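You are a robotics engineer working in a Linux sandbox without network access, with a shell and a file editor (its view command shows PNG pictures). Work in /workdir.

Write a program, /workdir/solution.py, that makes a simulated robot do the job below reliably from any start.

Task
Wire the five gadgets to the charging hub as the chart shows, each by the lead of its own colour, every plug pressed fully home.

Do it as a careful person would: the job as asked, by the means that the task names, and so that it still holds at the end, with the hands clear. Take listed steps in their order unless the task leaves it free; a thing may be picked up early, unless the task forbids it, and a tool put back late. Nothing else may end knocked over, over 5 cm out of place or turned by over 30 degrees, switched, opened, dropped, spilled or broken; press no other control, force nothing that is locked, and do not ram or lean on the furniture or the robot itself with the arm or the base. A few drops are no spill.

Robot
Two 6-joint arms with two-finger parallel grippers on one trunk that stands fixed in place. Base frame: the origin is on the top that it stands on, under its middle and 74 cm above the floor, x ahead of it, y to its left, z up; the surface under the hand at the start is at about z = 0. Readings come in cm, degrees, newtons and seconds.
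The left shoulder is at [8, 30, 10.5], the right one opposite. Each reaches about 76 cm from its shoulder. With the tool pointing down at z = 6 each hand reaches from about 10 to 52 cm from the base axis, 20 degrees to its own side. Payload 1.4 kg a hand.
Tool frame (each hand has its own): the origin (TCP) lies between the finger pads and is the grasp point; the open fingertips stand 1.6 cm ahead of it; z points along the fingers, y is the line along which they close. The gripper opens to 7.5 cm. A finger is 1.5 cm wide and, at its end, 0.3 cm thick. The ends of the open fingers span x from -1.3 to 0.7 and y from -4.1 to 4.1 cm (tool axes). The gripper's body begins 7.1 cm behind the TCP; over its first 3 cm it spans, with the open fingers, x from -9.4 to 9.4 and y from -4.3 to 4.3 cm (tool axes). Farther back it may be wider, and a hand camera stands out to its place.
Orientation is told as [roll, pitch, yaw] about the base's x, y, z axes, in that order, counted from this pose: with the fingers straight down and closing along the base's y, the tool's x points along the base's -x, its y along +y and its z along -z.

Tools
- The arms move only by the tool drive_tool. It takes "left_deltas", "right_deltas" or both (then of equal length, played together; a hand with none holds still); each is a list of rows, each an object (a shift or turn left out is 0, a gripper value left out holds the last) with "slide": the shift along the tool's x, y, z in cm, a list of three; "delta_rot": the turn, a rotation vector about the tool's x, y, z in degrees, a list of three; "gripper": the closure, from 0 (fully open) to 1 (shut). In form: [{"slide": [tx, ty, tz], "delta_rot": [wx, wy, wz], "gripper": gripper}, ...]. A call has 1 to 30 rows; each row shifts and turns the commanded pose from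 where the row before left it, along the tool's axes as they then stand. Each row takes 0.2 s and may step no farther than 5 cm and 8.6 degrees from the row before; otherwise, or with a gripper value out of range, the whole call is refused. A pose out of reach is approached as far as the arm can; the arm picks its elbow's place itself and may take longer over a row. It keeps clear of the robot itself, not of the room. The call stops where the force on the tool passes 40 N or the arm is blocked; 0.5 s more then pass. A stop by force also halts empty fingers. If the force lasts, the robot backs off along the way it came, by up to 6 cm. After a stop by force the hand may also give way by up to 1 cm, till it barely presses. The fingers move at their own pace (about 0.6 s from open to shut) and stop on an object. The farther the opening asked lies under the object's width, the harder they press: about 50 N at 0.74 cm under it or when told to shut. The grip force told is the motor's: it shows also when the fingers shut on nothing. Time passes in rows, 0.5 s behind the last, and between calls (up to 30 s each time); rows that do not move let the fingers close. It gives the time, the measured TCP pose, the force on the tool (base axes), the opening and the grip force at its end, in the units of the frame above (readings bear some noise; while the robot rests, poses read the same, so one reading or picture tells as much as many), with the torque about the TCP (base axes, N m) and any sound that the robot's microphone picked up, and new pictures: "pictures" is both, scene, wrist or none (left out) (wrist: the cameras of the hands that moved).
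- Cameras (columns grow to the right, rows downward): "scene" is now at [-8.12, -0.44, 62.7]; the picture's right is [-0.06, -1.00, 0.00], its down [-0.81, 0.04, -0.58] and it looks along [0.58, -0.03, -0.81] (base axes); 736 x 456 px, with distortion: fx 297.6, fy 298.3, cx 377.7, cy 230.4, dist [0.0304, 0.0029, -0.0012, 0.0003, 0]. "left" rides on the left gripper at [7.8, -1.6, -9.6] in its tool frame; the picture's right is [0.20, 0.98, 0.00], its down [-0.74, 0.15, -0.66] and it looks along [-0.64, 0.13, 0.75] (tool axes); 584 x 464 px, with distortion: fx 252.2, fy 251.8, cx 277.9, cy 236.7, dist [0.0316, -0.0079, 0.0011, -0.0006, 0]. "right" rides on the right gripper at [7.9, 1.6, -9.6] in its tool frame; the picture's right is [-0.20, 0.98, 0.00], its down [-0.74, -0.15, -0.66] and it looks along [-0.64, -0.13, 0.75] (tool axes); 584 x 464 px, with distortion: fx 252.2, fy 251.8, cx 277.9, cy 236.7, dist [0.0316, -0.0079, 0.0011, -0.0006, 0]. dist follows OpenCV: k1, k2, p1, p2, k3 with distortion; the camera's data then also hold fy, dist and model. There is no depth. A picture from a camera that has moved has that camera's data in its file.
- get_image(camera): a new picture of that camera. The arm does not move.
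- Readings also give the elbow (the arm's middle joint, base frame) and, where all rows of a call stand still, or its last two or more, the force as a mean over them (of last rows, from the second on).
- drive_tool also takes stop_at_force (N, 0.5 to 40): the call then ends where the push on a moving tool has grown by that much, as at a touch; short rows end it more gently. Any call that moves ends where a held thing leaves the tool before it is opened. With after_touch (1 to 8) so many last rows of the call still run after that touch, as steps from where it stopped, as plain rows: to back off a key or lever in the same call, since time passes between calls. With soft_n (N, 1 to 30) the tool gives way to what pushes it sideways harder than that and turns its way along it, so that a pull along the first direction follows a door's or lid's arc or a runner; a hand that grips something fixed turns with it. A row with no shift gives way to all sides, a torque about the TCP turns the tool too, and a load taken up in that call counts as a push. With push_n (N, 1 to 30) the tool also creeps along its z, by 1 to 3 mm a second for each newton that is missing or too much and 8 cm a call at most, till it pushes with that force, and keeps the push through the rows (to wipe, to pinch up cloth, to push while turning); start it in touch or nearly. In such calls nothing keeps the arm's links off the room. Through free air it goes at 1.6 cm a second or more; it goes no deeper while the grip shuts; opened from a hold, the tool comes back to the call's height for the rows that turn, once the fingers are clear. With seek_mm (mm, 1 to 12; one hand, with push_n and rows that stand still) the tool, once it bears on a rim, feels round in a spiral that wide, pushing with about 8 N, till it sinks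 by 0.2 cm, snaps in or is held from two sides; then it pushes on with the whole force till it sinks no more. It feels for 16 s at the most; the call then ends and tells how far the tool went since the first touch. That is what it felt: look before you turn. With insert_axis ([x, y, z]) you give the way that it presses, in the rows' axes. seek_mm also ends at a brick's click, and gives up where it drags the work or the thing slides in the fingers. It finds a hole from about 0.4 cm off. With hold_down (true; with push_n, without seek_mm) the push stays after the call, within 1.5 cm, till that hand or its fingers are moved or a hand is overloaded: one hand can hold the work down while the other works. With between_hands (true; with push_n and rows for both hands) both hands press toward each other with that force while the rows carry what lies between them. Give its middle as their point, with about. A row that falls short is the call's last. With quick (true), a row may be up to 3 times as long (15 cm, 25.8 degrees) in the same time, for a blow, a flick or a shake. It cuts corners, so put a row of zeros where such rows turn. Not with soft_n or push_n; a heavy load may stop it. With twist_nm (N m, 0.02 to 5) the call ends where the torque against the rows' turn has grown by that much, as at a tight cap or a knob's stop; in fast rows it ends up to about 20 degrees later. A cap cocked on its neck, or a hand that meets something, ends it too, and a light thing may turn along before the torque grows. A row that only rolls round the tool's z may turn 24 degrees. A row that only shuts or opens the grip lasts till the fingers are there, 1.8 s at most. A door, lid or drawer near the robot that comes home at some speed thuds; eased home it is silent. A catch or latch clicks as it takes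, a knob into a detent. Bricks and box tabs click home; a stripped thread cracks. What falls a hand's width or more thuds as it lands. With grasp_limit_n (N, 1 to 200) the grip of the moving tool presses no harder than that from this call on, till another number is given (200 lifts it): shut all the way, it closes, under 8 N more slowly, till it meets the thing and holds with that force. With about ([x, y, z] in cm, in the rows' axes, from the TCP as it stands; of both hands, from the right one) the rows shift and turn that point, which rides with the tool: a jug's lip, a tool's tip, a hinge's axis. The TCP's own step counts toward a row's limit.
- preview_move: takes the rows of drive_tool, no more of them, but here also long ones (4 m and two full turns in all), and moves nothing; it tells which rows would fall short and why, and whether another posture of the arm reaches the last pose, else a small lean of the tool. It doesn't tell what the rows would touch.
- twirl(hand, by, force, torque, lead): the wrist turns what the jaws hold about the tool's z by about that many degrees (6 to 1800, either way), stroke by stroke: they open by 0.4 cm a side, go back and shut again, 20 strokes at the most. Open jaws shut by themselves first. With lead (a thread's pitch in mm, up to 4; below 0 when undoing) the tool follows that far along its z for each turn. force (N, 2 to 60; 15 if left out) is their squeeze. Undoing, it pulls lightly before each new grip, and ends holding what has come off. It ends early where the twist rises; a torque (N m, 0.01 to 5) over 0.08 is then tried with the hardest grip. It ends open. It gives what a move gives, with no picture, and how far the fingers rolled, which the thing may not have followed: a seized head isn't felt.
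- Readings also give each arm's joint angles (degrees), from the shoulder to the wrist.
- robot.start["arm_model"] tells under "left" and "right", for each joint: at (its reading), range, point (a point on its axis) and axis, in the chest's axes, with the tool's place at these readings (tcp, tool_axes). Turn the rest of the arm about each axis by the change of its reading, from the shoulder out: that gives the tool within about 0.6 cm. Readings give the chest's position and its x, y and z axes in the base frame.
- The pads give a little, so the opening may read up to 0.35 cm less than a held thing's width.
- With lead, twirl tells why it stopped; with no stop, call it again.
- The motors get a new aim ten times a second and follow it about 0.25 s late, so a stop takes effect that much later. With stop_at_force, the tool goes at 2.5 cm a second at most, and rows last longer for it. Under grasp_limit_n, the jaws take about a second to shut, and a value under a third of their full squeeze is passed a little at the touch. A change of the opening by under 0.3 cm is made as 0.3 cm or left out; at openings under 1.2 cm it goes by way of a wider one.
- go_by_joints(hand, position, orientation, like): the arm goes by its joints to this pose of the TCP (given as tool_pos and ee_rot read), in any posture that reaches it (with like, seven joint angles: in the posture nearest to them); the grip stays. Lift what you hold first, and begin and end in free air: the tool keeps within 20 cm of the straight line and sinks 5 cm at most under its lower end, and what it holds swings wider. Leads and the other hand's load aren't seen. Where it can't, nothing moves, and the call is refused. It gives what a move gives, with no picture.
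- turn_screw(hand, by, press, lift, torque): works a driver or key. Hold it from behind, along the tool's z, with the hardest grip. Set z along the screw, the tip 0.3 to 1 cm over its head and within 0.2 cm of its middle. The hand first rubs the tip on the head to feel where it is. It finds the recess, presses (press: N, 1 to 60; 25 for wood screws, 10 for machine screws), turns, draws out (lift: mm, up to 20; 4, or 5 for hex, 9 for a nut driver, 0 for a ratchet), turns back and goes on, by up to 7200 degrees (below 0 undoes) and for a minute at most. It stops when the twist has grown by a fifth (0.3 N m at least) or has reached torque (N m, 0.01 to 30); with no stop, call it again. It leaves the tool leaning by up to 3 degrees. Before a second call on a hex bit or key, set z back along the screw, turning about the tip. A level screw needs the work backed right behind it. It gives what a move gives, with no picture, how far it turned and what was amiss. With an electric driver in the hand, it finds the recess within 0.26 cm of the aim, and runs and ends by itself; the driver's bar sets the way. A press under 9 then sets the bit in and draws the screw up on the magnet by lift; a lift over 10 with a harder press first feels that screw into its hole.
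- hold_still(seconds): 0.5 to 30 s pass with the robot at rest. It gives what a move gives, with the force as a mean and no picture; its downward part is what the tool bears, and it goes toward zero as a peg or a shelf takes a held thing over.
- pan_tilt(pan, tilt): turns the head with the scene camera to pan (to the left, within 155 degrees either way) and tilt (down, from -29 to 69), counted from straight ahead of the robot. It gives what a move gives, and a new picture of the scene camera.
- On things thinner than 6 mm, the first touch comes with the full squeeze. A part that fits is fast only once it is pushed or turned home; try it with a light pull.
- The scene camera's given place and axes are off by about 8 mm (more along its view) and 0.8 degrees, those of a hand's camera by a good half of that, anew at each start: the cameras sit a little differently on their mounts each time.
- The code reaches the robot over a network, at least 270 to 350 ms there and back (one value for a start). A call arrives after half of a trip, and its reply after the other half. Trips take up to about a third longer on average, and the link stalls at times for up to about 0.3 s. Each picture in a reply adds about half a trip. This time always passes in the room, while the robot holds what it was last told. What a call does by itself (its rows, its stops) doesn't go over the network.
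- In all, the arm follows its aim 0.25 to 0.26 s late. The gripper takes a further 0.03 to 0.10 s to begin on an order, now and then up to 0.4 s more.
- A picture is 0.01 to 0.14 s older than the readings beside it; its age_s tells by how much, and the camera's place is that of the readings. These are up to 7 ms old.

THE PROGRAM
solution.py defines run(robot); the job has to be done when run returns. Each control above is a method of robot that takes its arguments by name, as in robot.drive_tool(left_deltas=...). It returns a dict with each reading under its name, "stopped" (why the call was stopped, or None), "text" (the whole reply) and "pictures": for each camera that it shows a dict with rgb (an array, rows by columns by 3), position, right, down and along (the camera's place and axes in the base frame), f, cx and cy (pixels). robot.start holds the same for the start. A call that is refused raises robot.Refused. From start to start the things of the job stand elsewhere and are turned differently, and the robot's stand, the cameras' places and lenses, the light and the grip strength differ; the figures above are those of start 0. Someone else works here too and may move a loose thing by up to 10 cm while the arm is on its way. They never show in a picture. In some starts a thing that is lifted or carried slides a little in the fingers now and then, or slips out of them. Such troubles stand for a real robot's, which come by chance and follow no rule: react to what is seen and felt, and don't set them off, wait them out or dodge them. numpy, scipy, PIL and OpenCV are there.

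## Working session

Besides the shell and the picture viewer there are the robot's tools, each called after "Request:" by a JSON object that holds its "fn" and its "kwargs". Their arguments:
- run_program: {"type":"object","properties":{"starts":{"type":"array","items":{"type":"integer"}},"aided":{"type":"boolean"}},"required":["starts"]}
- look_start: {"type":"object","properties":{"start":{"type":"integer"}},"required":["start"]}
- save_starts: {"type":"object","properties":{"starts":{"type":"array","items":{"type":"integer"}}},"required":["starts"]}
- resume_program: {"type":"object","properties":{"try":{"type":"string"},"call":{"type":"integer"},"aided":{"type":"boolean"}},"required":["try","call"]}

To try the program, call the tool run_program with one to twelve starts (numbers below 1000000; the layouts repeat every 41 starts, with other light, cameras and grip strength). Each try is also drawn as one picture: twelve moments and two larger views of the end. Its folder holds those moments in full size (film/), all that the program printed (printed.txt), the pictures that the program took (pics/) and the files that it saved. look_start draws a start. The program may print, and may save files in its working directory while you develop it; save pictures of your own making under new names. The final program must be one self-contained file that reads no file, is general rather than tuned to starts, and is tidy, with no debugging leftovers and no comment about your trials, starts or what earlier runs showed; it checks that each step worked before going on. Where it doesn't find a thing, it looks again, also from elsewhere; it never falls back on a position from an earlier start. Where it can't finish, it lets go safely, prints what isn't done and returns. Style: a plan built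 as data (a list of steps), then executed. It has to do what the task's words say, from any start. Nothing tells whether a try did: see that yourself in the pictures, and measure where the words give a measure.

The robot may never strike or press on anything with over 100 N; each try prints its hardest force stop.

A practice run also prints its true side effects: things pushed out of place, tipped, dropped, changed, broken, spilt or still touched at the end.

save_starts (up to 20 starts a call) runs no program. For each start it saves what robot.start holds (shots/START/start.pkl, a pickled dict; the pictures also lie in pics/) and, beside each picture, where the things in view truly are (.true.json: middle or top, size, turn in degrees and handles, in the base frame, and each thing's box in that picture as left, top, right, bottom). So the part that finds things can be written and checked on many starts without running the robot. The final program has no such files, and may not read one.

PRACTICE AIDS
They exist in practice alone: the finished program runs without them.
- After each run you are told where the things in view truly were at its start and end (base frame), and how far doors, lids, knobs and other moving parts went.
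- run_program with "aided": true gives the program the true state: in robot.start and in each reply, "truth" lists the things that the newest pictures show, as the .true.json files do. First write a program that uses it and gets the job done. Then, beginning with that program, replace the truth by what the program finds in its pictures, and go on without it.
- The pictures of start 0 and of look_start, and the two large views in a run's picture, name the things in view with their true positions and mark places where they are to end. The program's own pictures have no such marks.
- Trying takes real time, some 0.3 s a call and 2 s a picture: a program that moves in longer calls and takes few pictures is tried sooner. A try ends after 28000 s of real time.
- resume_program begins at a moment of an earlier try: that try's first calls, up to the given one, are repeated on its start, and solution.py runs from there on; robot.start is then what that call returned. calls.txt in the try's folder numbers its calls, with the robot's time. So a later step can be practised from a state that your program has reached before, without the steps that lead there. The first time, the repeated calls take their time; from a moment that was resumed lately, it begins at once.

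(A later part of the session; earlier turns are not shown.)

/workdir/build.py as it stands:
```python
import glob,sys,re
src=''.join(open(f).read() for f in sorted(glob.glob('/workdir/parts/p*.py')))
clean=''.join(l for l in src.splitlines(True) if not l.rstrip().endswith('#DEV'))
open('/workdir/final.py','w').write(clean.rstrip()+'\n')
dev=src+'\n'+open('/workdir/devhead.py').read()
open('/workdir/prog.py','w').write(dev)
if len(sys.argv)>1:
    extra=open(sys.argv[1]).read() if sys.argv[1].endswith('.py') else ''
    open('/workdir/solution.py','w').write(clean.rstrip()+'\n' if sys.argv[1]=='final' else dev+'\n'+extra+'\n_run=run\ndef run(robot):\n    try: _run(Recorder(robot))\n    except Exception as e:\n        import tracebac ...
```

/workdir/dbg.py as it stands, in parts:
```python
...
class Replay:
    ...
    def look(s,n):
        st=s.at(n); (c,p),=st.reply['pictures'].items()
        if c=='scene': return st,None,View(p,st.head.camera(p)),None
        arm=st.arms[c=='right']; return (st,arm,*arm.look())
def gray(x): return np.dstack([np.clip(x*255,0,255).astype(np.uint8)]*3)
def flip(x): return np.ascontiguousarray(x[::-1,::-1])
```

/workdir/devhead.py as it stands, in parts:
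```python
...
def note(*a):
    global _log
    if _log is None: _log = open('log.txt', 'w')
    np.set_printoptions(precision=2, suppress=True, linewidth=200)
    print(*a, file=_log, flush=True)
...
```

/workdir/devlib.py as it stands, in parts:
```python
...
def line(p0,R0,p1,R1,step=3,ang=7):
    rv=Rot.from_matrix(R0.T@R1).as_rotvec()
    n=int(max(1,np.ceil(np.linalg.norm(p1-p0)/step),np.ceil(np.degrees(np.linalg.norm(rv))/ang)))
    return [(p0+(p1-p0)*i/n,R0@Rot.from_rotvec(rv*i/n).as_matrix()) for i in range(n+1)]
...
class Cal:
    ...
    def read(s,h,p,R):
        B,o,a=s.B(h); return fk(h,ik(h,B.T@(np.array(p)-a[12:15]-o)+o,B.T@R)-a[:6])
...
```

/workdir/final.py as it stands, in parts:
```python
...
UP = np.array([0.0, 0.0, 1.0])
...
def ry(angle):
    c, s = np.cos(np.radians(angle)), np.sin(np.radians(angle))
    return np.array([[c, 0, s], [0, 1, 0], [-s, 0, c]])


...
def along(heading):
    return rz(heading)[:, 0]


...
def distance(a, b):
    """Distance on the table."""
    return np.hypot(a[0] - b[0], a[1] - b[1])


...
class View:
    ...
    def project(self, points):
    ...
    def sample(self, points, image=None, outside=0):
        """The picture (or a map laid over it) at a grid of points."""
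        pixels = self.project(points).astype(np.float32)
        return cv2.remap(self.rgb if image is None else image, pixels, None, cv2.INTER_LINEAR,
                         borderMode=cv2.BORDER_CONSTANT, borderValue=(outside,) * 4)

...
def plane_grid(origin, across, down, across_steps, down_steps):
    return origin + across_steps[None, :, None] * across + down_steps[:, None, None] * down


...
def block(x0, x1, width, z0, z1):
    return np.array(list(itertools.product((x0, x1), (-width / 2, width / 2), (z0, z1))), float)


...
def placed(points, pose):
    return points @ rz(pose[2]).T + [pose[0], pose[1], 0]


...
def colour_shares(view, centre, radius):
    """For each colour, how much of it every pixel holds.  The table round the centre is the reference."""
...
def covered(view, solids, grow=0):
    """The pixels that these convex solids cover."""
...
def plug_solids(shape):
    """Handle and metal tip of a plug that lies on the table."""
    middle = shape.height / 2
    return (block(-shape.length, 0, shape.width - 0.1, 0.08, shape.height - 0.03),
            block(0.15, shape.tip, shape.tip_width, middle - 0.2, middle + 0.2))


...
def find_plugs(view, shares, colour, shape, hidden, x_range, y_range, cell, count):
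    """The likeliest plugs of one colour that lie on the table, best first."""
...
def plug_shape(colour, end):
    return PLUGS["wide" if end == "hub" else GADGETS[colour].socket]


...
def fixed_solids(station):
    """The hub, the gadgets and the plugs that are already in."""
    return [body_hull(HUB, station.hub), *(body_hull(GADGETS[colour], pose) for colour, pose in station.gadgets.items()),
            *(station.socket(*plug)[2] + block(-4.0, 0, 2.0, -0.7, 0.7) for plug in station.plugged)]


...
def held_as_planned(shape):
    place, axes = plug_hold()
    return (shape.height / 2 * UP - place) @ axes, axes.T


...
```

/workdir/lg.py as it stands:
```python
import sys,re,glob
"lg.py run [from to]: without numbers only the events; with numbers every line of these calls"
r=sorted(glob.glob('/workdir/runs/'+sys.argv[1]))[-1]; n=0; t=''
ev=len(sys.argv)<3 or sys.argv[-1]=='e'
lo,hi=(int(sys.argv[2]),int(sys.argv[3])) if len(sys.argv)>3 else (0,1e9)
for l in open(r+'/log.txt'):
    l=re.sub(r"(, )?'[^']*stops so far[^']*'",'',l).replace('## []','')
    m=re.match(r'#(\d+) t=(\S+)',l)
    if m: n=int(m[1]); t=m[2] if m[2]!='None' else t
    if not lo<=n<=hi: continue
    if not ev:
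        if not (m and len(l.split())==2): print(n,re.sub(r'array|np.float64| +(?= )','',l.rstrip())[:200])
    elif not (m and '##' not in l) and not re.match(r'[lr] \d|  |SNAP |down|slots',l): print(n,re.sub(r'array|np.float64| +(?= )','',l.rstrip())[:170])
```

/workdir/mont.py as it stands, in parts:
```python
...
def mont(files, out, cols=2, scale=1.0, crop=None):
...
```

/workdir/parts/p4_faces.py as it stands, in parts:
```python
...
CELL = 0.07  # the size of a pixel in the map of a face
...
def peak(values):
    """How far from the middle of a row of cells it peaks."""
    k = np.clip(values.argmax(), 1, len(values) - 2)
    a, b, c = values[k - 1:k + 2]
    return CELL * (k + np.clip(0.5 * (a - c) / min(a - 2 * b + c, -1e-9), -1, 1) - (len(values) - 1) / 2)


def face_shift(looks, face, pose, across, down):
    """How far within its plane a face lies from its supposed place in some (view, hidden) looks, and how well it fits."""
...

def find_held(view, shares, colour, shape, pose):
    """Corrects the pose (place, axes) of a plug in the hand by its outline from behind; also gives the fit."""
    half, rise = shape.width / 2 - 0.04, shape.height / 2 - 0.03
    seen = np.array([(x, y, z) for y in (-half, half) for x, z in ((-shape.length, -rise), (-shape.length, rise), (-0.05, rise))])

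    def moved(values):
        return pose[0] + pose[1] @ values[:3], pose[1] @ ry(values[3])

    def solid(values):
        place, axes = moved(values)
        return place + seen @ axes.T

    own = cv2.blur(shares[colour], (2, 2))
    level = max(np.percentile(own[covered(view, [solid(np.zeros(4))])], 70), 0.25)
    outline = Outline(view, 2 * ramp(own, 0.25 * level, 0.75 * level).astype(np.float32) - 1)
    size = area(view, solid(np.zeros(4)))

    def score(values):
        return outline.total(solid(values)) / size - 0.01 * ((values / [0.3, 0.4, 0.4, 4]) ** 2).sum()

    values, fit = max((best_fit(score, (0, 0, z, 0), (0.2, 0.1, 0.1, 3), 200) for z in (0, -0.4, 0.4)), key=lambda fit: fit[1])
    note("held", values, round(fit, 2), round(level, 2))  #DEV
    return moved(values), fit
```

View /workdir/v/a.png

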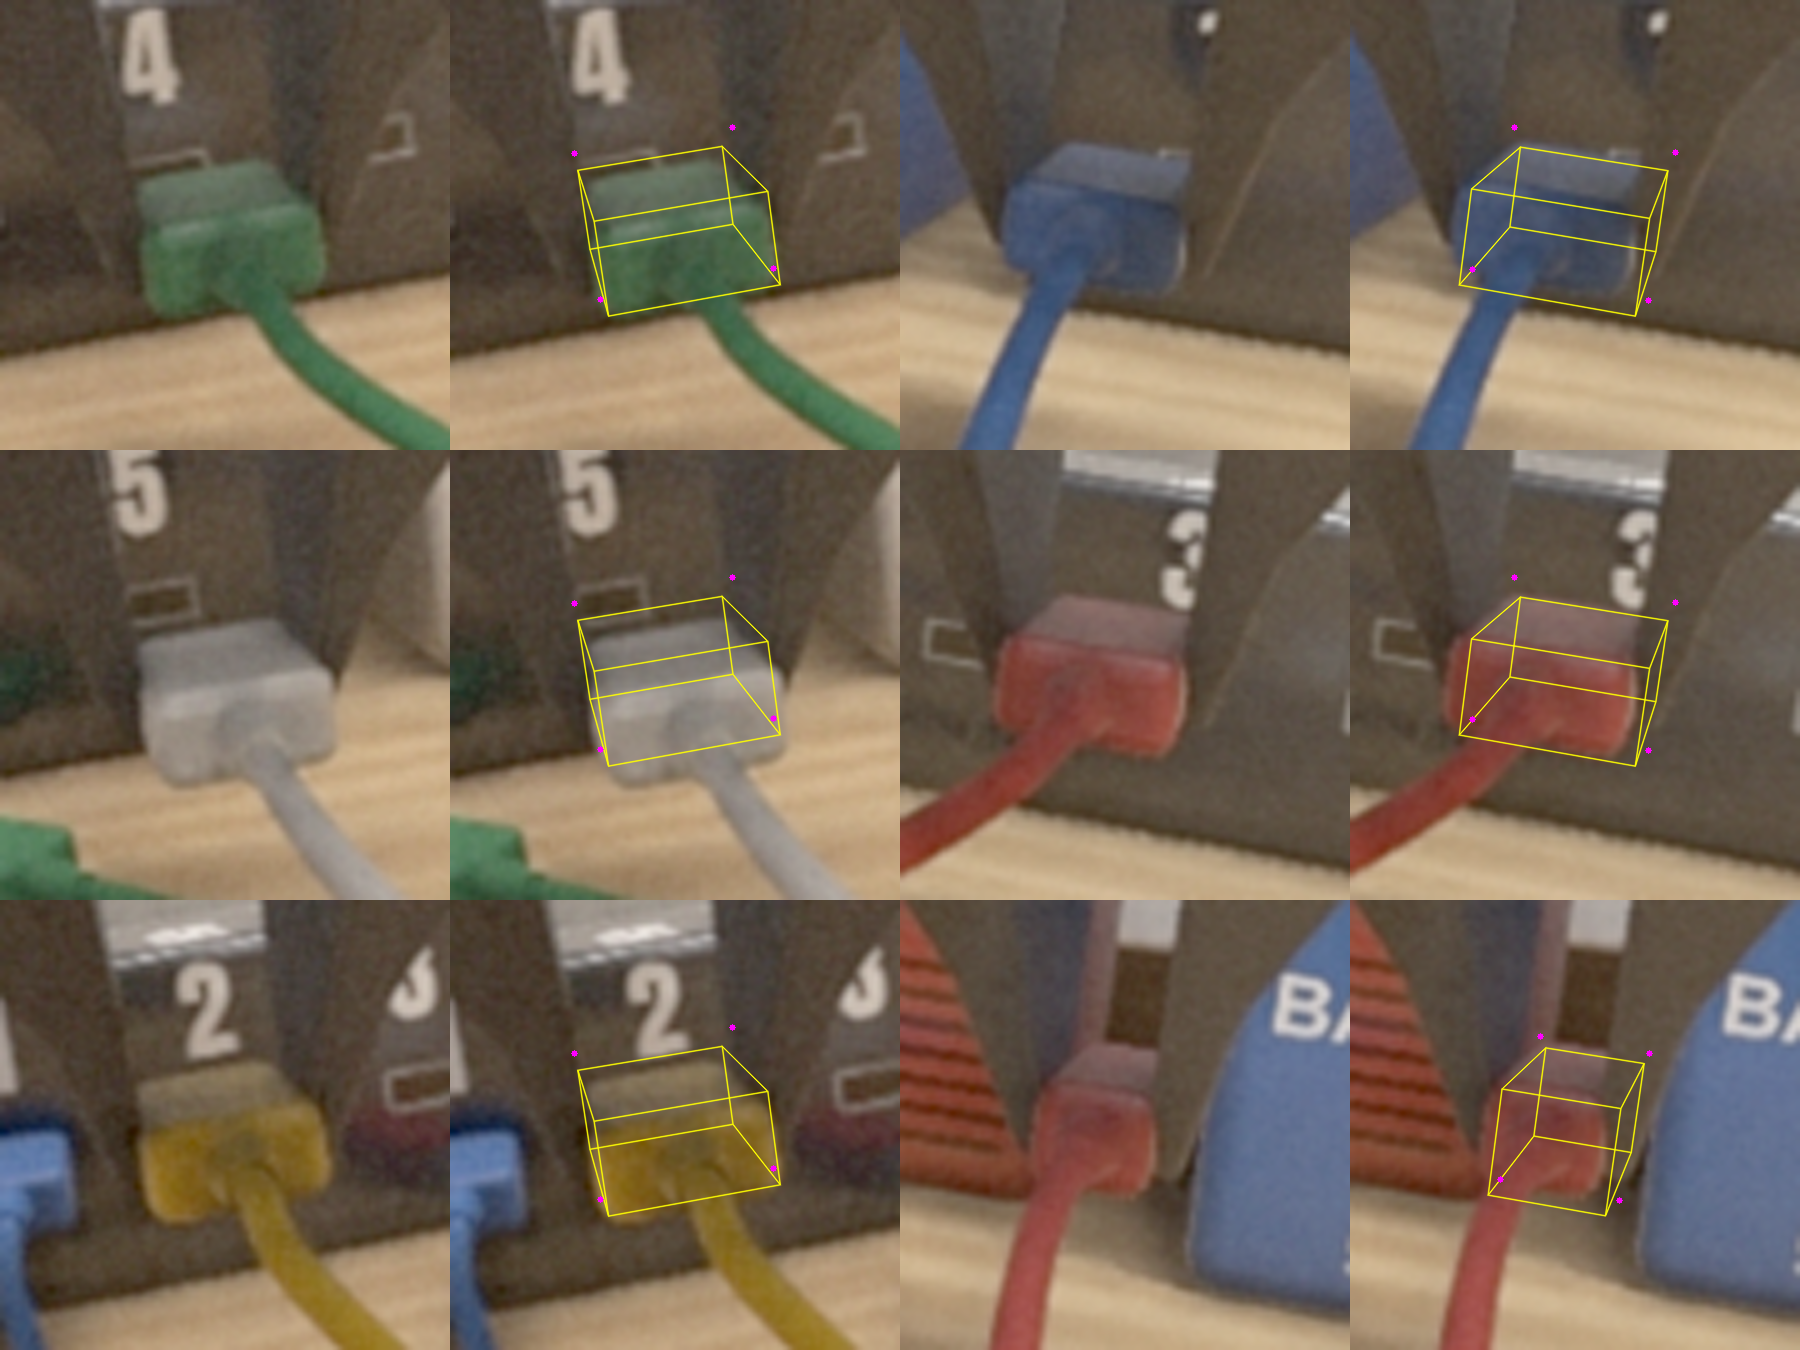

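```bash
cd /workdir && python3 lg.py 014_start0 206 215; python3 lg.py 014_start0 390 399;  python3 lg.py 014_start0 743 752; python3 lg.py 014_start0 501 502; python3 lg.py 014_start0 240 242; python3 - <<'EOF'
from dbg import *
R=Replay('014_start0')
for n in (398,502):
    print(R.C[n-R.off][2]['text'][-900:]); print(R.C[n-R.off][1])
EOF
```

```text
206 l 2 [39.38 20.25 3.82] [-0.2 0.4 -0.4 -0.5 -0.1 -0.5] [-1. 0.3 -1.1] 1.3
207 l 2 [39.45 20.39 3.85] [ 0. -0.8 0.4 -0. -0.4 0.3] [-0.2 0.7 -0.6] 1.3
207  tip [-1. -0.03 0.07] -0.1 [-0.2 0.7 -0.6]
208 l 5 [39.75 20.44 3.55] [ 0.5 0.6 -1. -0.2 0.3 0.6] [-2.2 0.5 -0.2] 1.3
208  tip [-0.72 0.03 -0.27] 0.1 [-2.2 0.5 -0.2]
209 l 6 [39.81 20.45 3.78] [ 0.1 -1.1 -0.4 -5.6 -1.2 0.2] [-2.2 -1.3 -1.2] 1.3
209  tip [-0.64 0.02 -0.03] 4.3 [-2.2 -1.3 -1.2]
210 l 6 [39.85 20.37 3.8 ] [ 0.2 -1.3 -1.5 -10.2 -2.5 -0.2] [-5.5 -0.7 -0.8] 1.3
210  tip [-0.6 -0.05 0.01] 8.1 [-5.5 -0.7 -0.8]
211 l 5 [39.99 20.37 3.9 ] [ 0.4 -1.5 -2.8 -14.4 -3.4 0.5] [-10.2 -0.1 -2.7] 1.3
211  tip [-0.46 -0.05 0.12] 11.5 [-10.2 -0.1 -2.7]
212 l 5 [40.05 20.31 3.94] [ 0.8 -1.7 -3.3 -19.2 -4.2 0.6] [-13. -0.1 -1.5] 1.3
212  tip [-0.39 -0.11 0.17] 15.3 [-13. -0.1 -1.5]
213 l 6 [40.14 20.28 4.02] [ 1.3 -1.9 -4.2 -24.2 -5. 0.7] [-18.4 -0.6 -0.6] 1.3
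213  tip [-0.3 -0.15 0.25] 19.3 [-18.4 -0.6 -0.6]
214 #214 t=479.1 ## [, 'stopped in row 6 (left hand): the arm was blocked; the commanded pose is now the measured one']
214 l 6 [38.93 20.58 3.61] [ 1.6 -1.7 -5.2 -32.4 -6.3 0.4] [-0.5 -0.3 0.3] 1.3
214 TROUBLE the left arm stopped: stopped in row 6 (left hand): the arm was blocked; the commanded pose is now the measured one
215 l 3 [39.77 20.32 2.75] [ 0.1 1.4 1.1 0.3 0.1 -0. ] [-9.4 0.7 10.5] 1.3
390 l 3 [41.21 32.15 4.1 ] [ 0.1 -0.7 0. -1. -0.2 -0.2] [ 0.8 -0.3 -1.1] 1.09
390  tip [-1.43 0.02 -0.07] 0.7 [ 0.8 -0.3 -1.1]
391 l 6 [42.06 32.12 4.19] [-0.1 0.3 -0.8 -0.7 0.4 -0.2] [-1.8 0.1 -0.2] 1.09
391  tip [-0.57 -0.02 0.04] 0.5 [-1.8 0.1 -0.2]
392 l 4 [42.09 32.16 4.27] [-0.1 0.1 -1.5 -4.2 0.2 0.1] [-5.1 0.2 0.9] 1.09
392  tip [-0.54 0.02 0.12] 3.5 [-5.1 0.2 0.9]
393 l 6 [42.17 32.04 4.32] [ -0.1 -0.7 -1.2 -10.4 0.2 -0.2] [-7.8 -0.5 -0.9] 1.09
393  tip [-0.46 -0.11 0.18] 8.5 [-7.8 -0.5 -0.9]
394 l 4 [42.21 32.11 4.34] [ 0.1 -1.4 -2.2 -13.3 0.5 0.2] [-9.3 -0.1 -1.1] 1.09
394  tip [-0.41 -0.04 0.2 ] 11.0 [-9.3 -0.1 -1.1]
395 l 5 [42.28 32.06 4.39] [ -0.2 -1.8 -3.1 -17.8 0.5 0.2] [-13.1 -0.1 -1.2] 1.09
395  tip [-0.33 -0.09 0.27] 14.8 [-13.1 -0.1 -1.2]
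396 l 5 [42.36 32.03 4.51] [ -0.2 -2. -3.9 -22.4 0.7 0. ] [-15.2 0.4 -1.4] 1.09
396  tip [-0.25 -0.13 0.4 ] 18.8 [-15.2 0.4 -1.4]
397 l 5 [42.43 31.99 4.56] [ -0.2 -2.3 -4.9 -27. 1. 0.2] [-20.4 -0.7 -1.8] 1.09
397  tip [-0.17 -0.18 0.46] 22.7 [-20.4 -0.7 -1.8]
398 #398 t=864.9 ## [, 'stopped in row 5 (left hand): the arm was blocked; the commanded pose is now the measured one']
398 l 5 [41.37 32.03 4.25] [ -0.2 -1.8 -5.7 -35.2 1.4 -0.2] [-1.3 0.8 -0.3] 1.09
398 TROUBLE the left arm stopped: stopped in row 5 (left hand): the arm was blocked; the commanded pose is now the measured one
399 l 3 [42.02 32.15 1.79] [-0. -0.7 0.9 0.7 0.1 0.2] [-1.5 -1. 1.2] 1.09
743 l 3 [39.24 20.76 3.78] [-0.1 0.1 0.6 -0.2 -0.3 -0.1] [ 0.7 -0.5 0.5] 1.3
743  tip [-1.12 0.06 -0.02] -0.1 [ 0.7 -0.5 0.5]
744 l 7 [39.77 20.76 3.54] [ 0.3 0.6 -0.7 -0.7 0.2 0.3] [-2.5 0. 0.2] 1.3
744  tip [-0.6 0.07 -0.29] 0.4 [-2.5 0. 0.2]
745 l 6 [39.89 20.61 3.63] [ 0.2 -1.3 -0. -5.9 -1.3 0. ] [-2.8 -0.8 -0.8] 1.3
745  tip [-0.48 -0.09 -0.18] 4.5 [-2.8 -0.8 -0.8]
746 l 5 [39.98 20.6 3.76] [ 0.5 -1.3 -1.3 -9.5 -2. 0.6] [-7. -0.4 -0.9] 1.3
746  tip [-0.37 -0.09 -0.03] 7.5 [-7. -0.4 -0.9]
747 l 5 [40.01 20.59 3.78] [ 0.7 -1.5 -2.7 -13.7 -2.9 0.6] [-9.6 0.1 -1.4] 1.3
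747  tip [-0.34 -0.1 -0. ] 11.0 [-9.6 0.1 -1.4]
748 l 5 [40.11 20.52 3.83] [ 0.9 -1.9 -2.9 -18.3 -3.9 0.7] [-9.8 -0.5 -1.2] 1.3
748  tip [-0.23 -0.18 0.06] 14.7 [-9.8 -0.5 -1.2]
749 l 6 [40.17 20.53 3.92] [ 1.1 -2.1 -3.9 -23.2 -5.1 0.8] [-16.2 -0.7 -1.1] 1.3
749  tip [-0.17 -0.16 0.16] 18.7 [-16.2 -0.7 -1.1]
750 l 6 [40.22 20.44 3.96] [ 1.5 -2.3 -4.8 -28. -5.6 0.9] [-22.1 -0.9 0. ] 1.3
750  tip [-0.11 -0.26 0.2 ] 22.6 [-22.1 -0.9 0. ]
751 #751 t=1583.6 ## [, 'stopped in row 5 (left hand): the arm was blocked; the commanded pose is now the measured one']
751 l 6 [39.01 20.75 3.71] [ 1.8 -1.7 -5.8 -36.3 -7. 0.4] [-1.1 0.1 -0.2] 1.3
751 TROUBLE the left arm stopped: stopped in row 5 (left hand): the arm was blocked; the commanded pose is now the measured one
752 l 3 [39.85 20.53 2.35] [ 0.1 0.8 1.5 -0.1 0.4 0.2] [-11.7 0.4 10.8] 1.3
501 #501 t=1066.9 pan_tilt scene
501  gadget red [48.38 32.48 -0.25] 0.56 [-0.04 -0.21 -5.52]
501  gadget blue [47.06 20.73 0.17] 0.73 [ 0.32 0.07 -4.31]
501  gadget white [ 48.03 -12.29 -1.5 ] 0.69 [ 0.65 -0.42 2.07]
501  gadget yellow [ 47.34 -22.61 -0.71] 0.64 [0.08 0.01 3.43]
501  gadget green [ 46.98 -35.67 0.4 ] 0.69 [ 0.09 -0.01 1.48]
501  plugs yellow [([16.9, -11.3, 89.3], 1.0, 1.36), ([13.1, -11.3, 87.6], 1.0, 1.84)]
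501 RELAY yellow gadget [ 16.86 -11.28 89.34] [ 33. -14.28 0. ] right [ 0. 0. -1.]
502 #502 t=1072.7 ## ["right hand out of reach, approached as far as the arm can: row 10 (row 10: the arm can't take that pose from this posture; short by 2.4 cm and 4.0 degrees)"]
502 r 21 [ 20.82 -29.79 64.29] [-15.3 20. 13.1 42.8 -13.7 7.1] [-1.2 0.1 -0.4] 2.9
502 TROUBLE the right arm stopped: it fell short
502 STEP plug the yellow lead into port 2
502 SNAP 502
240 l 5 [40.29 11.32 3.76] [ 2. -1.9 -3.2 -19.8 -8.2 0.8] [-16.3 -2.5 -0.4] 1.7
240  tip [-0.39 -0.05 0.01] 18.9 [-16.3 -2.5 -0.4]
241 l 5 [40.35 11.27 3.8 ] [ 2.5 -2.2 -4. -23.9 -9.8 0.9] [-19.7 -0.9 -1.6] 1.7
241  tip [-0.33 -0.1 0.05] 22.7 [-19.7 -0.9 -1.6]
242 l 5 [40.39 11.27 3.83] [ 3. -2.4 -4.8 -28. -11.4 1. ] [-24.2 -1.1 -0.7] 1.7
242  tip [-0.29 -0.1 0.08] 26.7 [-24.2 -1.1 -0.7]
t: 864.9
left_tool_pos: [41.62, 31.84, 3.27]
left_ee_rot: [-3.8, -42.7, 3.9]
left_wrist_force: [-1.3, 0.8, -0.3]
left_torque: [-0.02, -0.02, -0.01]
left_width: 1.09
left_gripper_force: 49.9
left_joint angles: [-5.0, -2.1, 0.0, 136.9, 2.6, 85.4, -0.8]
left_elbow: [7.0, 30.1, 36.9]
right_tool_pos: [-12.07, -30.11, 74.76]
right_ee_rot: [179.8, -1.4, 179.7]
right_wrist_force: [-0.2, -0.2, -0.2]
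right_torque: [-0.03, 0.0, 0.01]
right_width: 2.9
right_gripper_force: 0.0
right_joint angles: [0.1, -54.4, 0.0, 59.9, -4.1, 90.2, -0.4]
right_elbow: [-13.5, -30.01, 25.9]
left joints allow a turn about the tool's z of: [120.0, -120.0]
chest position: [0.01, 0.0, 10.49]
chest axes: [[1.0, -0.0001, 0.0], [0.0001, 1.0, 0.0], [0.0, 0.0, 1.0]]
head pan, tilt: [0.7, 55.0]
stops so far: 2
stopped in row 5 (left hand): the arm was blocked; the commanded pose is now the measured one
{'left_deltas': [{'slide': [-0.7480128068729264, 0.02451060236801049, 0.10060857771307101], 'delta_rot': [0.011130866365219276, -1.4930509913916998, 0.07156535963920153]}, {'slide': [-0.7481556405997356, 0.02405098514259716, 0.10303887035927138], 'delta_rot': [0.012919342309237039, -1.4927703109197341, 0.07420578343006595]}, {'slide': [-0.7482455793287373, 0.023586967230479462, 0.10547551819191583], 'delta_rot': [0.014730402551174238, -1.4924832871464004, 0.07684922120219981]}, {'slide': [-0.7482823966828641, 0.02311858626653485, 0.10791747229946251], 'delta_rot': [0.016564109974999103, -1.4921898842871795, 0.07949505957639298]}, {}], 'pictures': 'none'}
, 29.89, 74.68]
left_ee_rot: [180.0, -1.4, 179.8]
left_wrist_force: [0.1, -0.3, 0.6]
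left_torque: [0.01, 0.04, -0.03]
left_width: 3.3
left_gripper_force: 0.1
left_joint angles: [-0.2, -54.7, 0.0, 60.9, -4.8, 90.0, 0.4]
left_elbow: [-13.49, 29.91, 25.81]
right_tool_pos: [21.93, -30.28, 62.95]
right_ee_rot: [178.3, -60.2, -178.7]
right_wrist_force: [-1.2, 0.1, -0.4]
right_torque: [0.0, -0.08, 0.01]
right_width: 2.9
right_gripper_force: 0.0
right_joint angles: [15.3, -40.0, 0.0, 71.9, 27.2, 103.7, -7.1]
right_elbow: [-8.38, -33.89, 30.69]
right hand out of reach, approached as far as the arm can: row 10 (row 10: the arm can't take that pose from this posture; short by 2.4 cm and 4.0 degrees)
right joints allow a turn about the tool's z of: [0.0, 0.0]
chest position: [0.01, 0.0, 10.49]
chest axes: [[1.0, 0.0, 0.0], [0.0, 1.0, 0.0], [0.0, 0.0, 1.0]]
head pan, tilt: [0.7, 55.0]
stops so far: 2
{'right_deltas': [{'slide': [4.356461758857218, 0.0, 0.13952919711572037], 'delta_rot': [0.0, 6.4285714285714315, 0.0]}, {'slide': [4.290805996497953, 0.0, 0.25209427445778176], 'delta_rot': [0.0, 6.428571428571431, 0.0]}, {'slide': [4.217617270586385, 0.0, 0.3591946128476975], 'delta_rot': [0.0, 6.428571428571424, 0.0]}, {'slide': [4.137348849162615, 0.0, 0.4603217333345572], 'delta_rot': [0.0, 6.428571428571438, 0.0]}, {'slide': [4.050488593204723, 0.0, 0.5550047059870662], 'delta_rot': [0.0, 6.428571428571415, 0.0]}, {'slide': [3.9575558461015414, 0.0, 0.6428125184666972], 'delta_rot': [0.0, 6.428571428571435, 0.0]}, {'slide': [3.8590981602591343, 0.0, 0.7233561867799282], 'delta_rot': [0.0, 6.428571428571415, 0.0]}, {'slide': [3.75568788222862, 0.0, 0.796290596995965], 'delta_rot': [0.0, 6.428571428571445, 0.0]}, {'slide': [3.6479186185101695, 0.0, 0.8613160684932077], 'delta_rot': [0.0, 6.428571428571426, 0.0]}, {'slide': [3.53640160481296, 0.0, 0.9181796311243023],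 'delta_rot': [0.0, 6.428571428571419, 0.0]}, {'slide': [3.4217620020201474, 0.0, 0.9666760105579618], 'delta_rot': [0.0, 6.428571428571447, 0.0]}, {'slide': [3.304635142427089, 0.0, 1.0066483179514238], 'delta_rot': [0.0, 6.428571428571415, 0.0]}, {'slide': [3.1856627499844037, 0.0, 1.0379884420175691], 'delta_rot': [0.0, 6.428571428571448, 0.0]}, {'slide': [3.065489158283253, 0.0, 1.0606371434643118], 'delta_rot': [0.0, 6.428571428571418, 0.0]}, {'slide': [2.9447575498757317, 0.0, 1.0745838536864558], 'delta_rot': [0.0, 6.428571428571427, 0.0]}, {'slide': [2.824106240221368, 0.0, 1.0798661814697441], 'delta_rot': [0.0, 6.428571428571431, 0.0]}, {'slide': [2.7041650291003307, 0.0, 1.076569133312393], 'delta_rot': [0.0, 6.428571428571422, 0.0]}, {'slide': [2.585551641737866, 0.0, 1.0648240547663044], 'delta_rot': [0.0, 6.4285714285714315, 0.0]}, {'slide': [2.468868281143395, 0.0, 1.0448073019390238], 'delta_rot': [0.0, 6.428571428571433, 0.0]}, {'slide': [2.3546983122929235, 0.0, 1.0167386539658771], 'delta_rot': [0.0, 6.428571428571431, 0.0]}, {'slide': [2.243603097777001, 0.0, 0.980879478849083], 'delta_rot': [0.0, 6.428571428571415, 0.0]}], 'pictures': 'none'}
```

```bash
cd /workdir && python3 - <<'EOF'
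import re
s=open('parts/p4_faces.py').read()
i=s.index('def find_held')
s=s[:i]+'''def find_face(view, hidden, body, pose):
    """How far the face of the hub or a gadget lies from its supposed place in a picture from close by, and the fit."""
    def at_depth(depth):
        back = depth * along(pose[2])
        shift, fit = face_shift([(view, hidden)], body.face, pose + back, 1.4, 0.9)
        return back + shift, fit

    depths = np.arange(-1.2, 1.3, 0.3)
    fits = np.array([at_depth(depth)[1] for depth in depths])
    return at_depth(peak(fits - 0.02 * depths ** 2) * 0.3 / CELL)


def find_held(view, shape, pose):
    """Corrects the pose (place, axes) of a plug in the hand by the edges of its handle; also gives their strength."""
    place, axes = pose
    step, reach = 0.03, 50
    steps = np.arange(-reach, reach + 1) * step
    image = np.sqrt(view.rgb.astype(np.float32))

    def slopes(x):
        """How the colour changes along y and along z in the plug's cross-section at x."""
        section = cv2.GaussianBlur(view.sample(plane_grid(place + x * axes[:, 0], axes[:, 1], axes[:, 2], steps, steps), image),
                                   (0, 0), 1.5)
        return np.gradient(section, step, axis=1), np.gradient(section, step, axis=0)

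    def edge(slope, y, z, width, height):
        """For every shift of the plug, the strength of an edge with this middle and size."""
        mean = cv2.blur(slope, (round(width / step) | 1, round(height / step) | 1))
        return np.sqrt(cv2.warpAffine(np.linalg.norm(mean, axis=2), np.array([[1, 0, -y / step], [0, 1, -z / step]]), slope.shape[:2]))

    sideways, upward = slopes(-shape.length)
    half, rise = shape.width / 2, shape.height / 2
    rear = (edge(sideways, half, 0, 0, 0.6) + edge(sideways, -half, 0, 0, 0.6) + edge(upward, 0, rise, shape.width - 0.5, 0)
            + 0.7 * (edge(upward, half - 0.3, -rise, 0.3, 0) + edge(upward, 0.3 - half, -rise, 0.3, 0))) / 4.4
    rear -= 2.0 * steps ** 2 + 0.6 * steps[:, None] ** 2
    row, column = np.unravel_index(rear.argmax(), rear.shape)
    place = place + axes @ [0, steps[column], steps[row]]
    front = edge(slopes(-0.1)[1], 0, rise, shape.width - 0.7, 0)[:, reach] - 6.0 * steps ** 2
    lift = steps[front.argmax()]
    note("held", round(steps[column], 2), round(steps[row], 2), round(lift, 2), round(rear.max(), 2), round(front.max(), 2))  #DEV
    return (place + lift * axes[:, 2], axes @ ry(-np.degrees(lift / shape.length))), rear.max()
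'''
open('parts/p4_faces.py','w').write(s)
EOF
python3 build.py; cat > t_held.py <<'EOF'
from dbg import *
import sys,prog,time
prog.note=lambda *a: print('   ',*a,end='')
R=Replay('014_start0')
def draw(im,view,solid,col,S,o):
    px=(view.project(solid)-o)*S+ (S-1)/2
    for i,j in [(0,1),(0,2),(1,3),(2,3),(5,7)]:
        cv2.line(im,tuple(np.round(px[i]*16).astype(int)),tuple(np.round(px[j]*16).astype(int)),col,1,cv2.LINE_AA,4)
ims=[]
G=[('green','hub',[108,120,123,137,140,154,157,171,174,186]),('blue','gadget',[202,738]),('blue','hub',[229,243,246,259]),('white','hub',[274,288,291,303,306,320]),('white','gadget',[372]),('red','gadget',[385,775]),('red','hub',[412,424,427,441]),('yellow','hub',[526,540,543,557,832,846]),('yellow','gadget',[819])]
for colour,end,ns in G:
  for n in ns:
    st,arm,view,hidden=R.look(n); shape=plug_shape(colour,end); held=held_as_planned(shape)
    p,a=arm.pose; print(n,colour,end,arm.hand[0],end='')
    place,axes=p+a@held[0],a@held[1]
    c=view.project(place-1.35*axes[:,0]); o=np.round(c-[32,32]).astype(int); S=4
    im=np.ascontiguousarray(view.rgb[o[1]:o[1]+64,o[0]:o[0]+64,::-1]); im=np.clip(255*(im/255.)**0.6,0,255).astype(np.uint8)
    im=cv2.resize(im,None,fx=S,fy=S,interpolation=cv2.INTER_CUBIC)
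    (place,axes),fit=find_held(view,shape,(place,axes))
    B=block(-shape.length,0,shape.width,-shape.height/2,shape.height/2)
    draw(im,view,place+B@axes.T,(0,255,255),S,o); im=flip(im); cv2.putText(im,str(n),(2,14),0,0.5,(255,255,255))
    ims+=[im]
    body,pose,socket=st.socket(colour,end)
    plug = place + block(-3.6, 0, shape.width, -0.6, 0.6) @ axes.T
    t=time.time(); shift,fit=find_face(view,hidden|covered(view,[plug]),body,pose)
    print('  face',shift,round(float(fit),2),' tip',(place+shape.tip*axes[:,0]-socket-shift),round(time.time()-t,2))
mont(ims,'v/a.png',cols=6)
EOF
python3 t_held.py
```

```text
108 green hub r    held 0.03 -0.12 0.0 4.35 5.04  face [-0.18  0.23  0.  ] 0.55  tip [-4.97 -0.11  0.79] 0.08
120 green hub r    held 0.03 -0.06 -0.03 3.85 6.5  face [ 0.8  -0.34  0.28] 0.59  tip [0.09 0.22 0.19] 0.07
123 green hub r    held 0.03 -0.06 -0.06 3.38 4.69  face [-0.25  0.08  0.05] 0.57  tip [-5.08 -0.17  1.2 ] 0.07
137 green hub r    held 0.03 -0.06 -0.06 3.57 6.36  face [ 0.81 -0.34  0.26] 0.6  tip [0.08 0.2  0.59] 0.07
140 green hub r    held 0.03 -0.06 -0.06 3.31 5.01  face [-0.06  0.18  0.07] 0.58  tip [-5.2  -0.1   1.23] 0.07
154 green hub r    held 0.0 0.69 -0.48 3.51 3.73  face [ 0.73 -0.39  0.27] 0.59  tip [0.1  0.48 1.01] 0.07
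157 green hub r    held -0.06 0.93 -0.39 3.8 4.99  face [-0.1   0.22  0.05] 0.58  tip [-5.4  -0.19  2.28] 0.07
171 green hub r    held 0.03 0.72 -0.48 3.62 3.98  face [ 0.71 -0.4   0.22] 0.59  tip [0.08 0.37 0.99] 0.07
174 green hub r    held -0.09 0.93 -0.42 3.83 4.64  face [-0.06  0.19 -0.01] 0.58  tip [-5.52 -0.16  2.18] 0.07
186 green hub r    held 0.03 -0.06 -0.03 3.76 6.83  face [ 0.85 -0.27  0.23] 0.61  tip [0.07 0.03 0.59] 0.07
202 blue gadget l    held 0.09 0.21 -0.06 3.61 4.49  face [ 0.24  0.16 -0.22] 0.49  tip [-5.67 -5.35  0.96] 0.06
738 blue gadget l    held 0.12 0.27 -0.15 3.72 3.83  face [ 0.33  0.33 -0.17] 0.54  tip [-5.72 -5.34  1.28] 0.06
229 blue hub l    held 0.09 0.15 -0.06 3.66 4.13  face [-0.16 -0.04 -0.05] 0.6  tip [-5.07  0.44  0.8 ] 0.07
243 blue hub l    held 0.15 0.12 -0.03 3.61 6.22  face [0.54 0.04 0.44] 0.53  tip [ 0.02 -0.33 -0.44] 0.07
246 blue hub l    held 0.09 0.15 -0.06 3.63 4.64  face [-0.19  0.07  0.01] 0.67  tip [-4.7  -0.38  1.09] 0.07
259 blue hub l    held 0.12 0.12 -0.03 3.74 6.02  face [-0.09  0.03  0.12] 0.53  tip [ 1.14 -0.03 -0.08] 0.07
274 white hub r    held 0.03 0.33 -0.57 4.21 3.96  face [ 0.16 -0.05 -0.02] 0.57  tip [-5.63 -0.14  0.26] 0.07
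288 white hub r    held -0.09 -0.27 0.03 4.83 4.81  face [ 0.89 -0.26  0.24] 0.68  tip [ 0.59 -0.21  1.05] 0.07
291 white hub r    held -0.12 -0.27 0.03 4.78 5.84  face [0.03 0.28 0.01] 0.64  tip [-5.17 -0.29  1.64] 0.07
303 white hub r    held -0.12 -0.27 0.03 4.77 4.38  face [ 0.83 -0.27  0.27] 0.66  tip [0.66 0.17 1.02] 0.07
306 white hub r    held -0.09 -0.27 0.03 4.72 5.84  face [ 0.01  0.17 -0.02] 0.63  tip [-5.   -0.26  1.69] 0.07
320 white hub r    held -0.12 -0.27 0.0 4.74 4.29  face [ 0.85 -0.25  0.24] 0.67  tip [0.64 0.   0.95] 0.07
372 white gadget r    held 0.03 0.48 -0.57 4.43 4.68  face [-0.01  0.23 -0.05] 0.49  tip [-5.04  6.18  1.1 ] 0.06
385 red gadget l    held 0.09 -0.06 0.18 3.27 5.96  face [ 0.02 -0.04 -0.08] 0.52  tip [-5.14 -7.36  1.17] 0.07
775 red gadget l    held -0.27 -0.75 0.15 3.0 2.01  face [-0.02  0.18 -0.15] 0.53  tip [-5.16 -7.76  0.63] 0.07
412 red hub l    held 0.09 0.09 -0.06 3.38 3.99  face [-0.3  -0.06  0.05] 0.47  tip [-4.72  0.16  1.6 ] 0.07
424 red hub l    held 0.09 0.03 0.0 3.44 5.14  face [0.22 0.11 0.32] 0.48  tip [ 0.6  -0.46  0.84] 0.07
427 red hub l    held 0.18 0.81 0.09 3.43 5.44  face [-0.26  0.01 -0.02] 0.48  tip [-5.05  0.02  2.53] 0.07
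441 red hub l    held 0.21 -0.09 0.15 3.63 4.39  face [0.21 0.21 0.21] 0.53  tip [ 0.55 -0.29  1.34] 0.07
526 yellow hub r    held 0.09 -0.09 0.12 4.2 5.58  face [ 0.06 -0.04  0.09] 0.52  tip [-5.    0.8   1.93] 0.07
540 yellow hub r    held 0.0 -0.09 -0.09 4.52 4.37  face [ 0.32 -0.36  0.18] 0.61  tip [0.86 0.04 0.87] 0.07
543 yellow hub r    held -0.03 -0.09 -0.03 4.09 5.38  face [-0.2   0.23  0.12] 0.53  tip [-4.86 -0.19  1.45] 0.07
557 yellow hub r    held 0.0 -0.09 0.0 4.27 6.31  face [ 0.3  -0.38  0.11] 0.6  tip [0.82 0.08 1.29] 0.07
832 yellow hub l    held 0.18 0.09 -0.18 4.28 5.72  face [-0.02  0.16  0.07] 0.58  tip [-5.05 -0.01  1.05] 0.07
846 yellow hub l    held 0.12 0.39 -0.09 4.45 6.82  face [0.51 0.11 0.39] 0.53  tip [ 0.18 -0.24  0.72] 0.07
819 yellow gadget r    held -0.15 -0.12 0.09 3.77 6.19  face [ 0.24 -0.05  0.01] 0.5  tip [-5.31  5.86  0.96] 0.05
```

View /workdir/v/a.png

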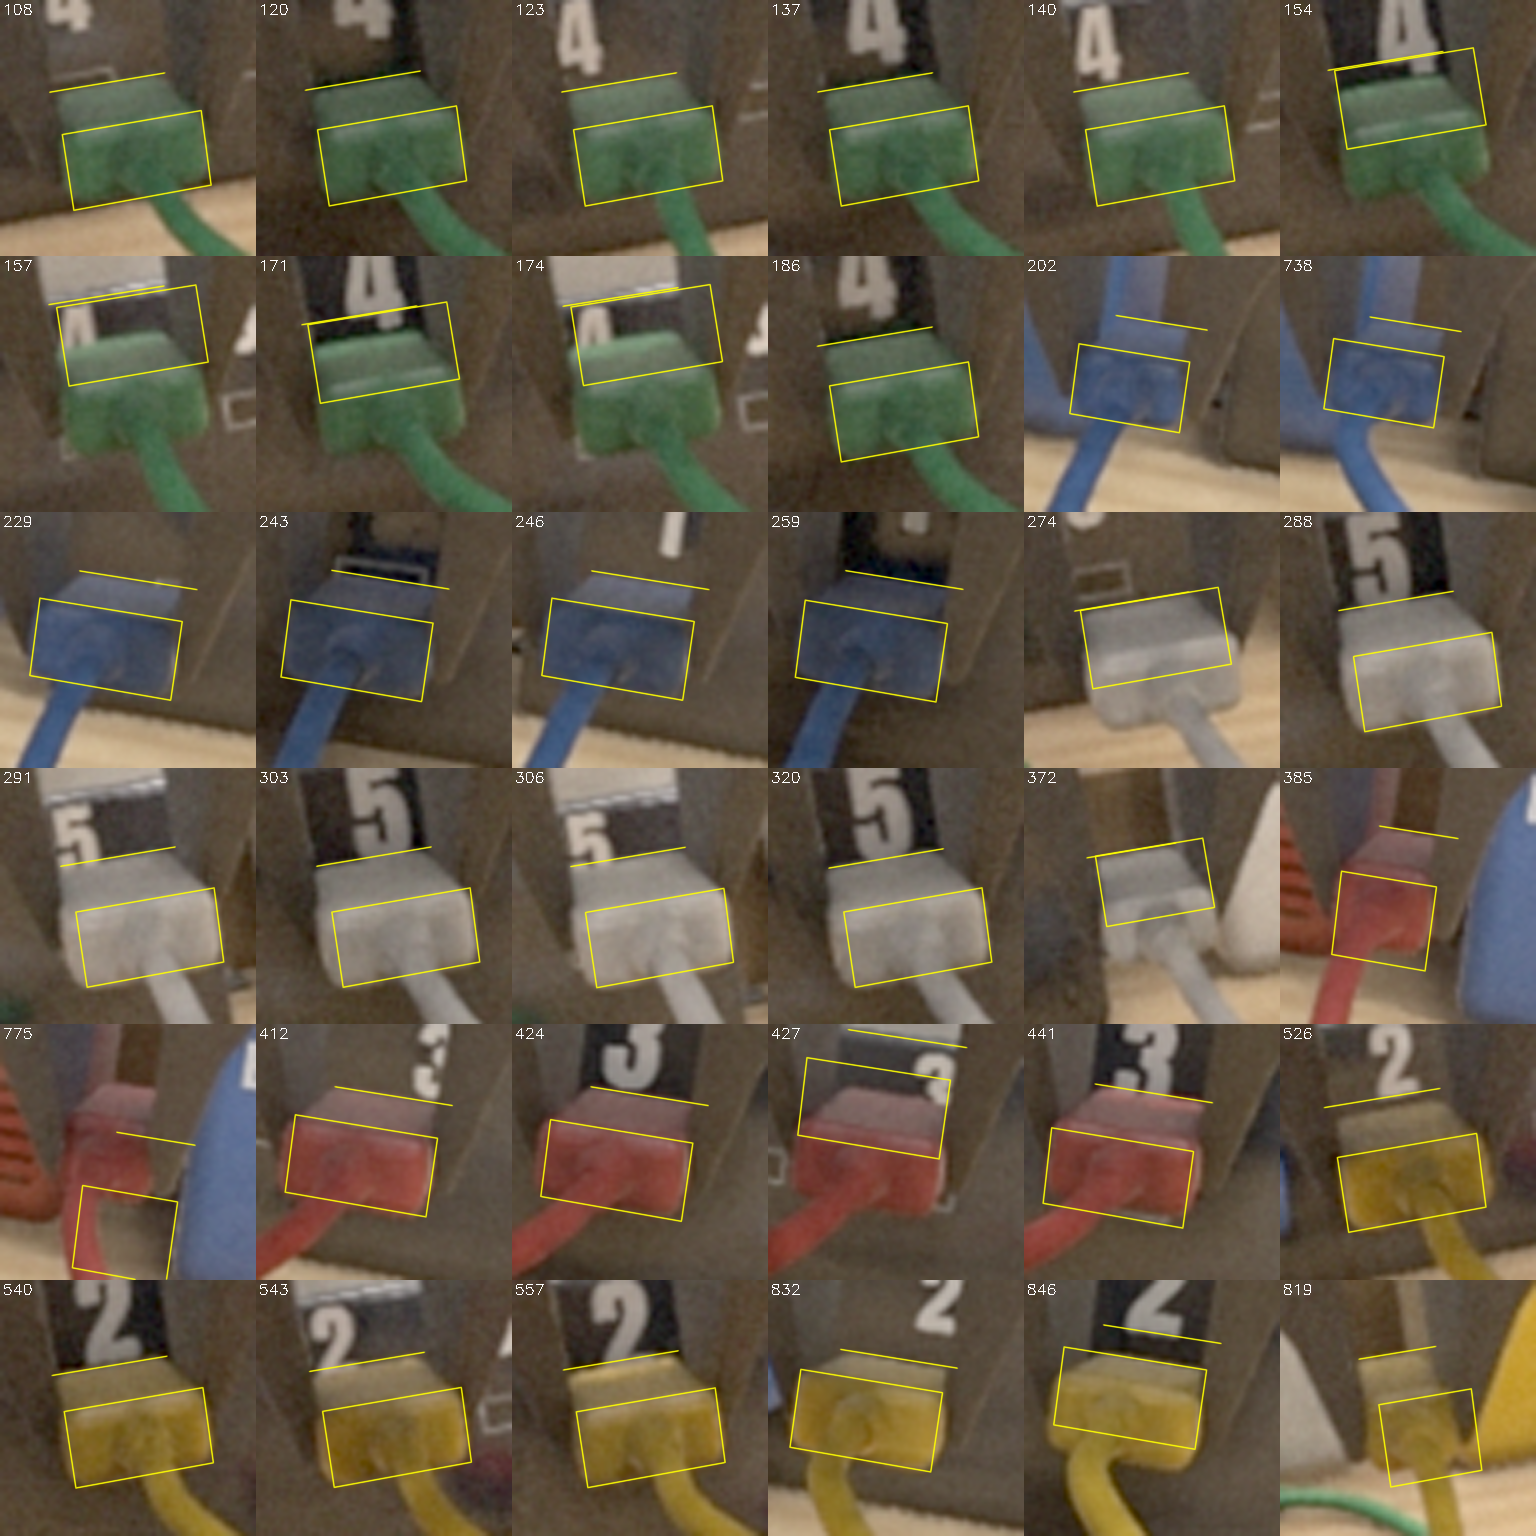

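```bash
cd /workdir && cat > t_close.py <<'EOF'
from dbg import *
import sys,prog,time
R=Replay('014_start0')
def draw(im,view,solid,col,S,o):
    px=(view.project(solid)-o)*S+ (S-1)/2
    for i,j in itertools.combinations(range(8),2):
        if bin(i^j).count('1')==1: cv2.line(im,tuple(np.round(px[i]*16).astype(int)),tuple(np.round(px[j]*16).astype(int)),col,1,cv2.LINE_AA,4)
ims=[]
for n,colour,end,pose in [(102,'green','hub',[36.61,-5.57,39.19]),(268,'white','hub',[21.07,1.13,96.94]),(407,'red','hub',[19.37,41.3,92.14]),(521,'yellow','hub',[20.93,-4.57,36.9]),(381,'red','gadget',[24.08,41.04,80.33]),(718,'blue','gadget',[38.52,17.81,67.9])]:
    st,arm,view,hidden=R.look(n); shape=plug_shape(colour,end); pose=np.array(pose)
    middle = placed(np.array([-1.35, 0, 0]), pose); sh=colour_shares(view, middle, 14)
    found = find_plugs(view, sh, colour, shape, hidden | covered(view, fixed_solids(st)),(middle[0] - 4.5, middle[0] + 4.5), (middle[1] - 4.5, middle[1] + 4.5), 0.1, 3)
    f=min(found,key=lambda s:distance(s.pose,pose))
    c=view.project(middle+0.5*UP); o=np.round(c-[45,45]).astype(int); S=5
    im=np.ascontiguousarray(view.rgb[o[1]:o[1]+90,o[0]:o[0]+90,::-1])
    im=cv2.resize(im,None,fx=S,fy=S,interpolation=cv2.INTER_CUBIC); im2=cv2.resize(gray(sh[colour][o[1]:o[1]+90,o[0]:o[0]+90]),None,fx=S,fy=S,interpolation=cv2.INTER_CUBIC)
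    for B in plug_solids(shape):
        draw(im2,view,placed(B,f.pose),(0,255,255),S,o); draw(im2,view,placed(B,pose),(255,0,255),S,o)
    print(n,view.position)
    ims+=[flip(im),flip(im2)]
mont(ims,'v/a.png',cols=4)
EOF
python3 t_close.py
```

```text
102 [ 24.27 -14.22  10.74]
268 [ 20.98 -13.86   9.93]
407 [21.08 26.48 10.33]
521 [  8.25 -12.12  11.25]
381 [23.38 26.26 10.52]
718 [31.21  4.33 10.54]
```

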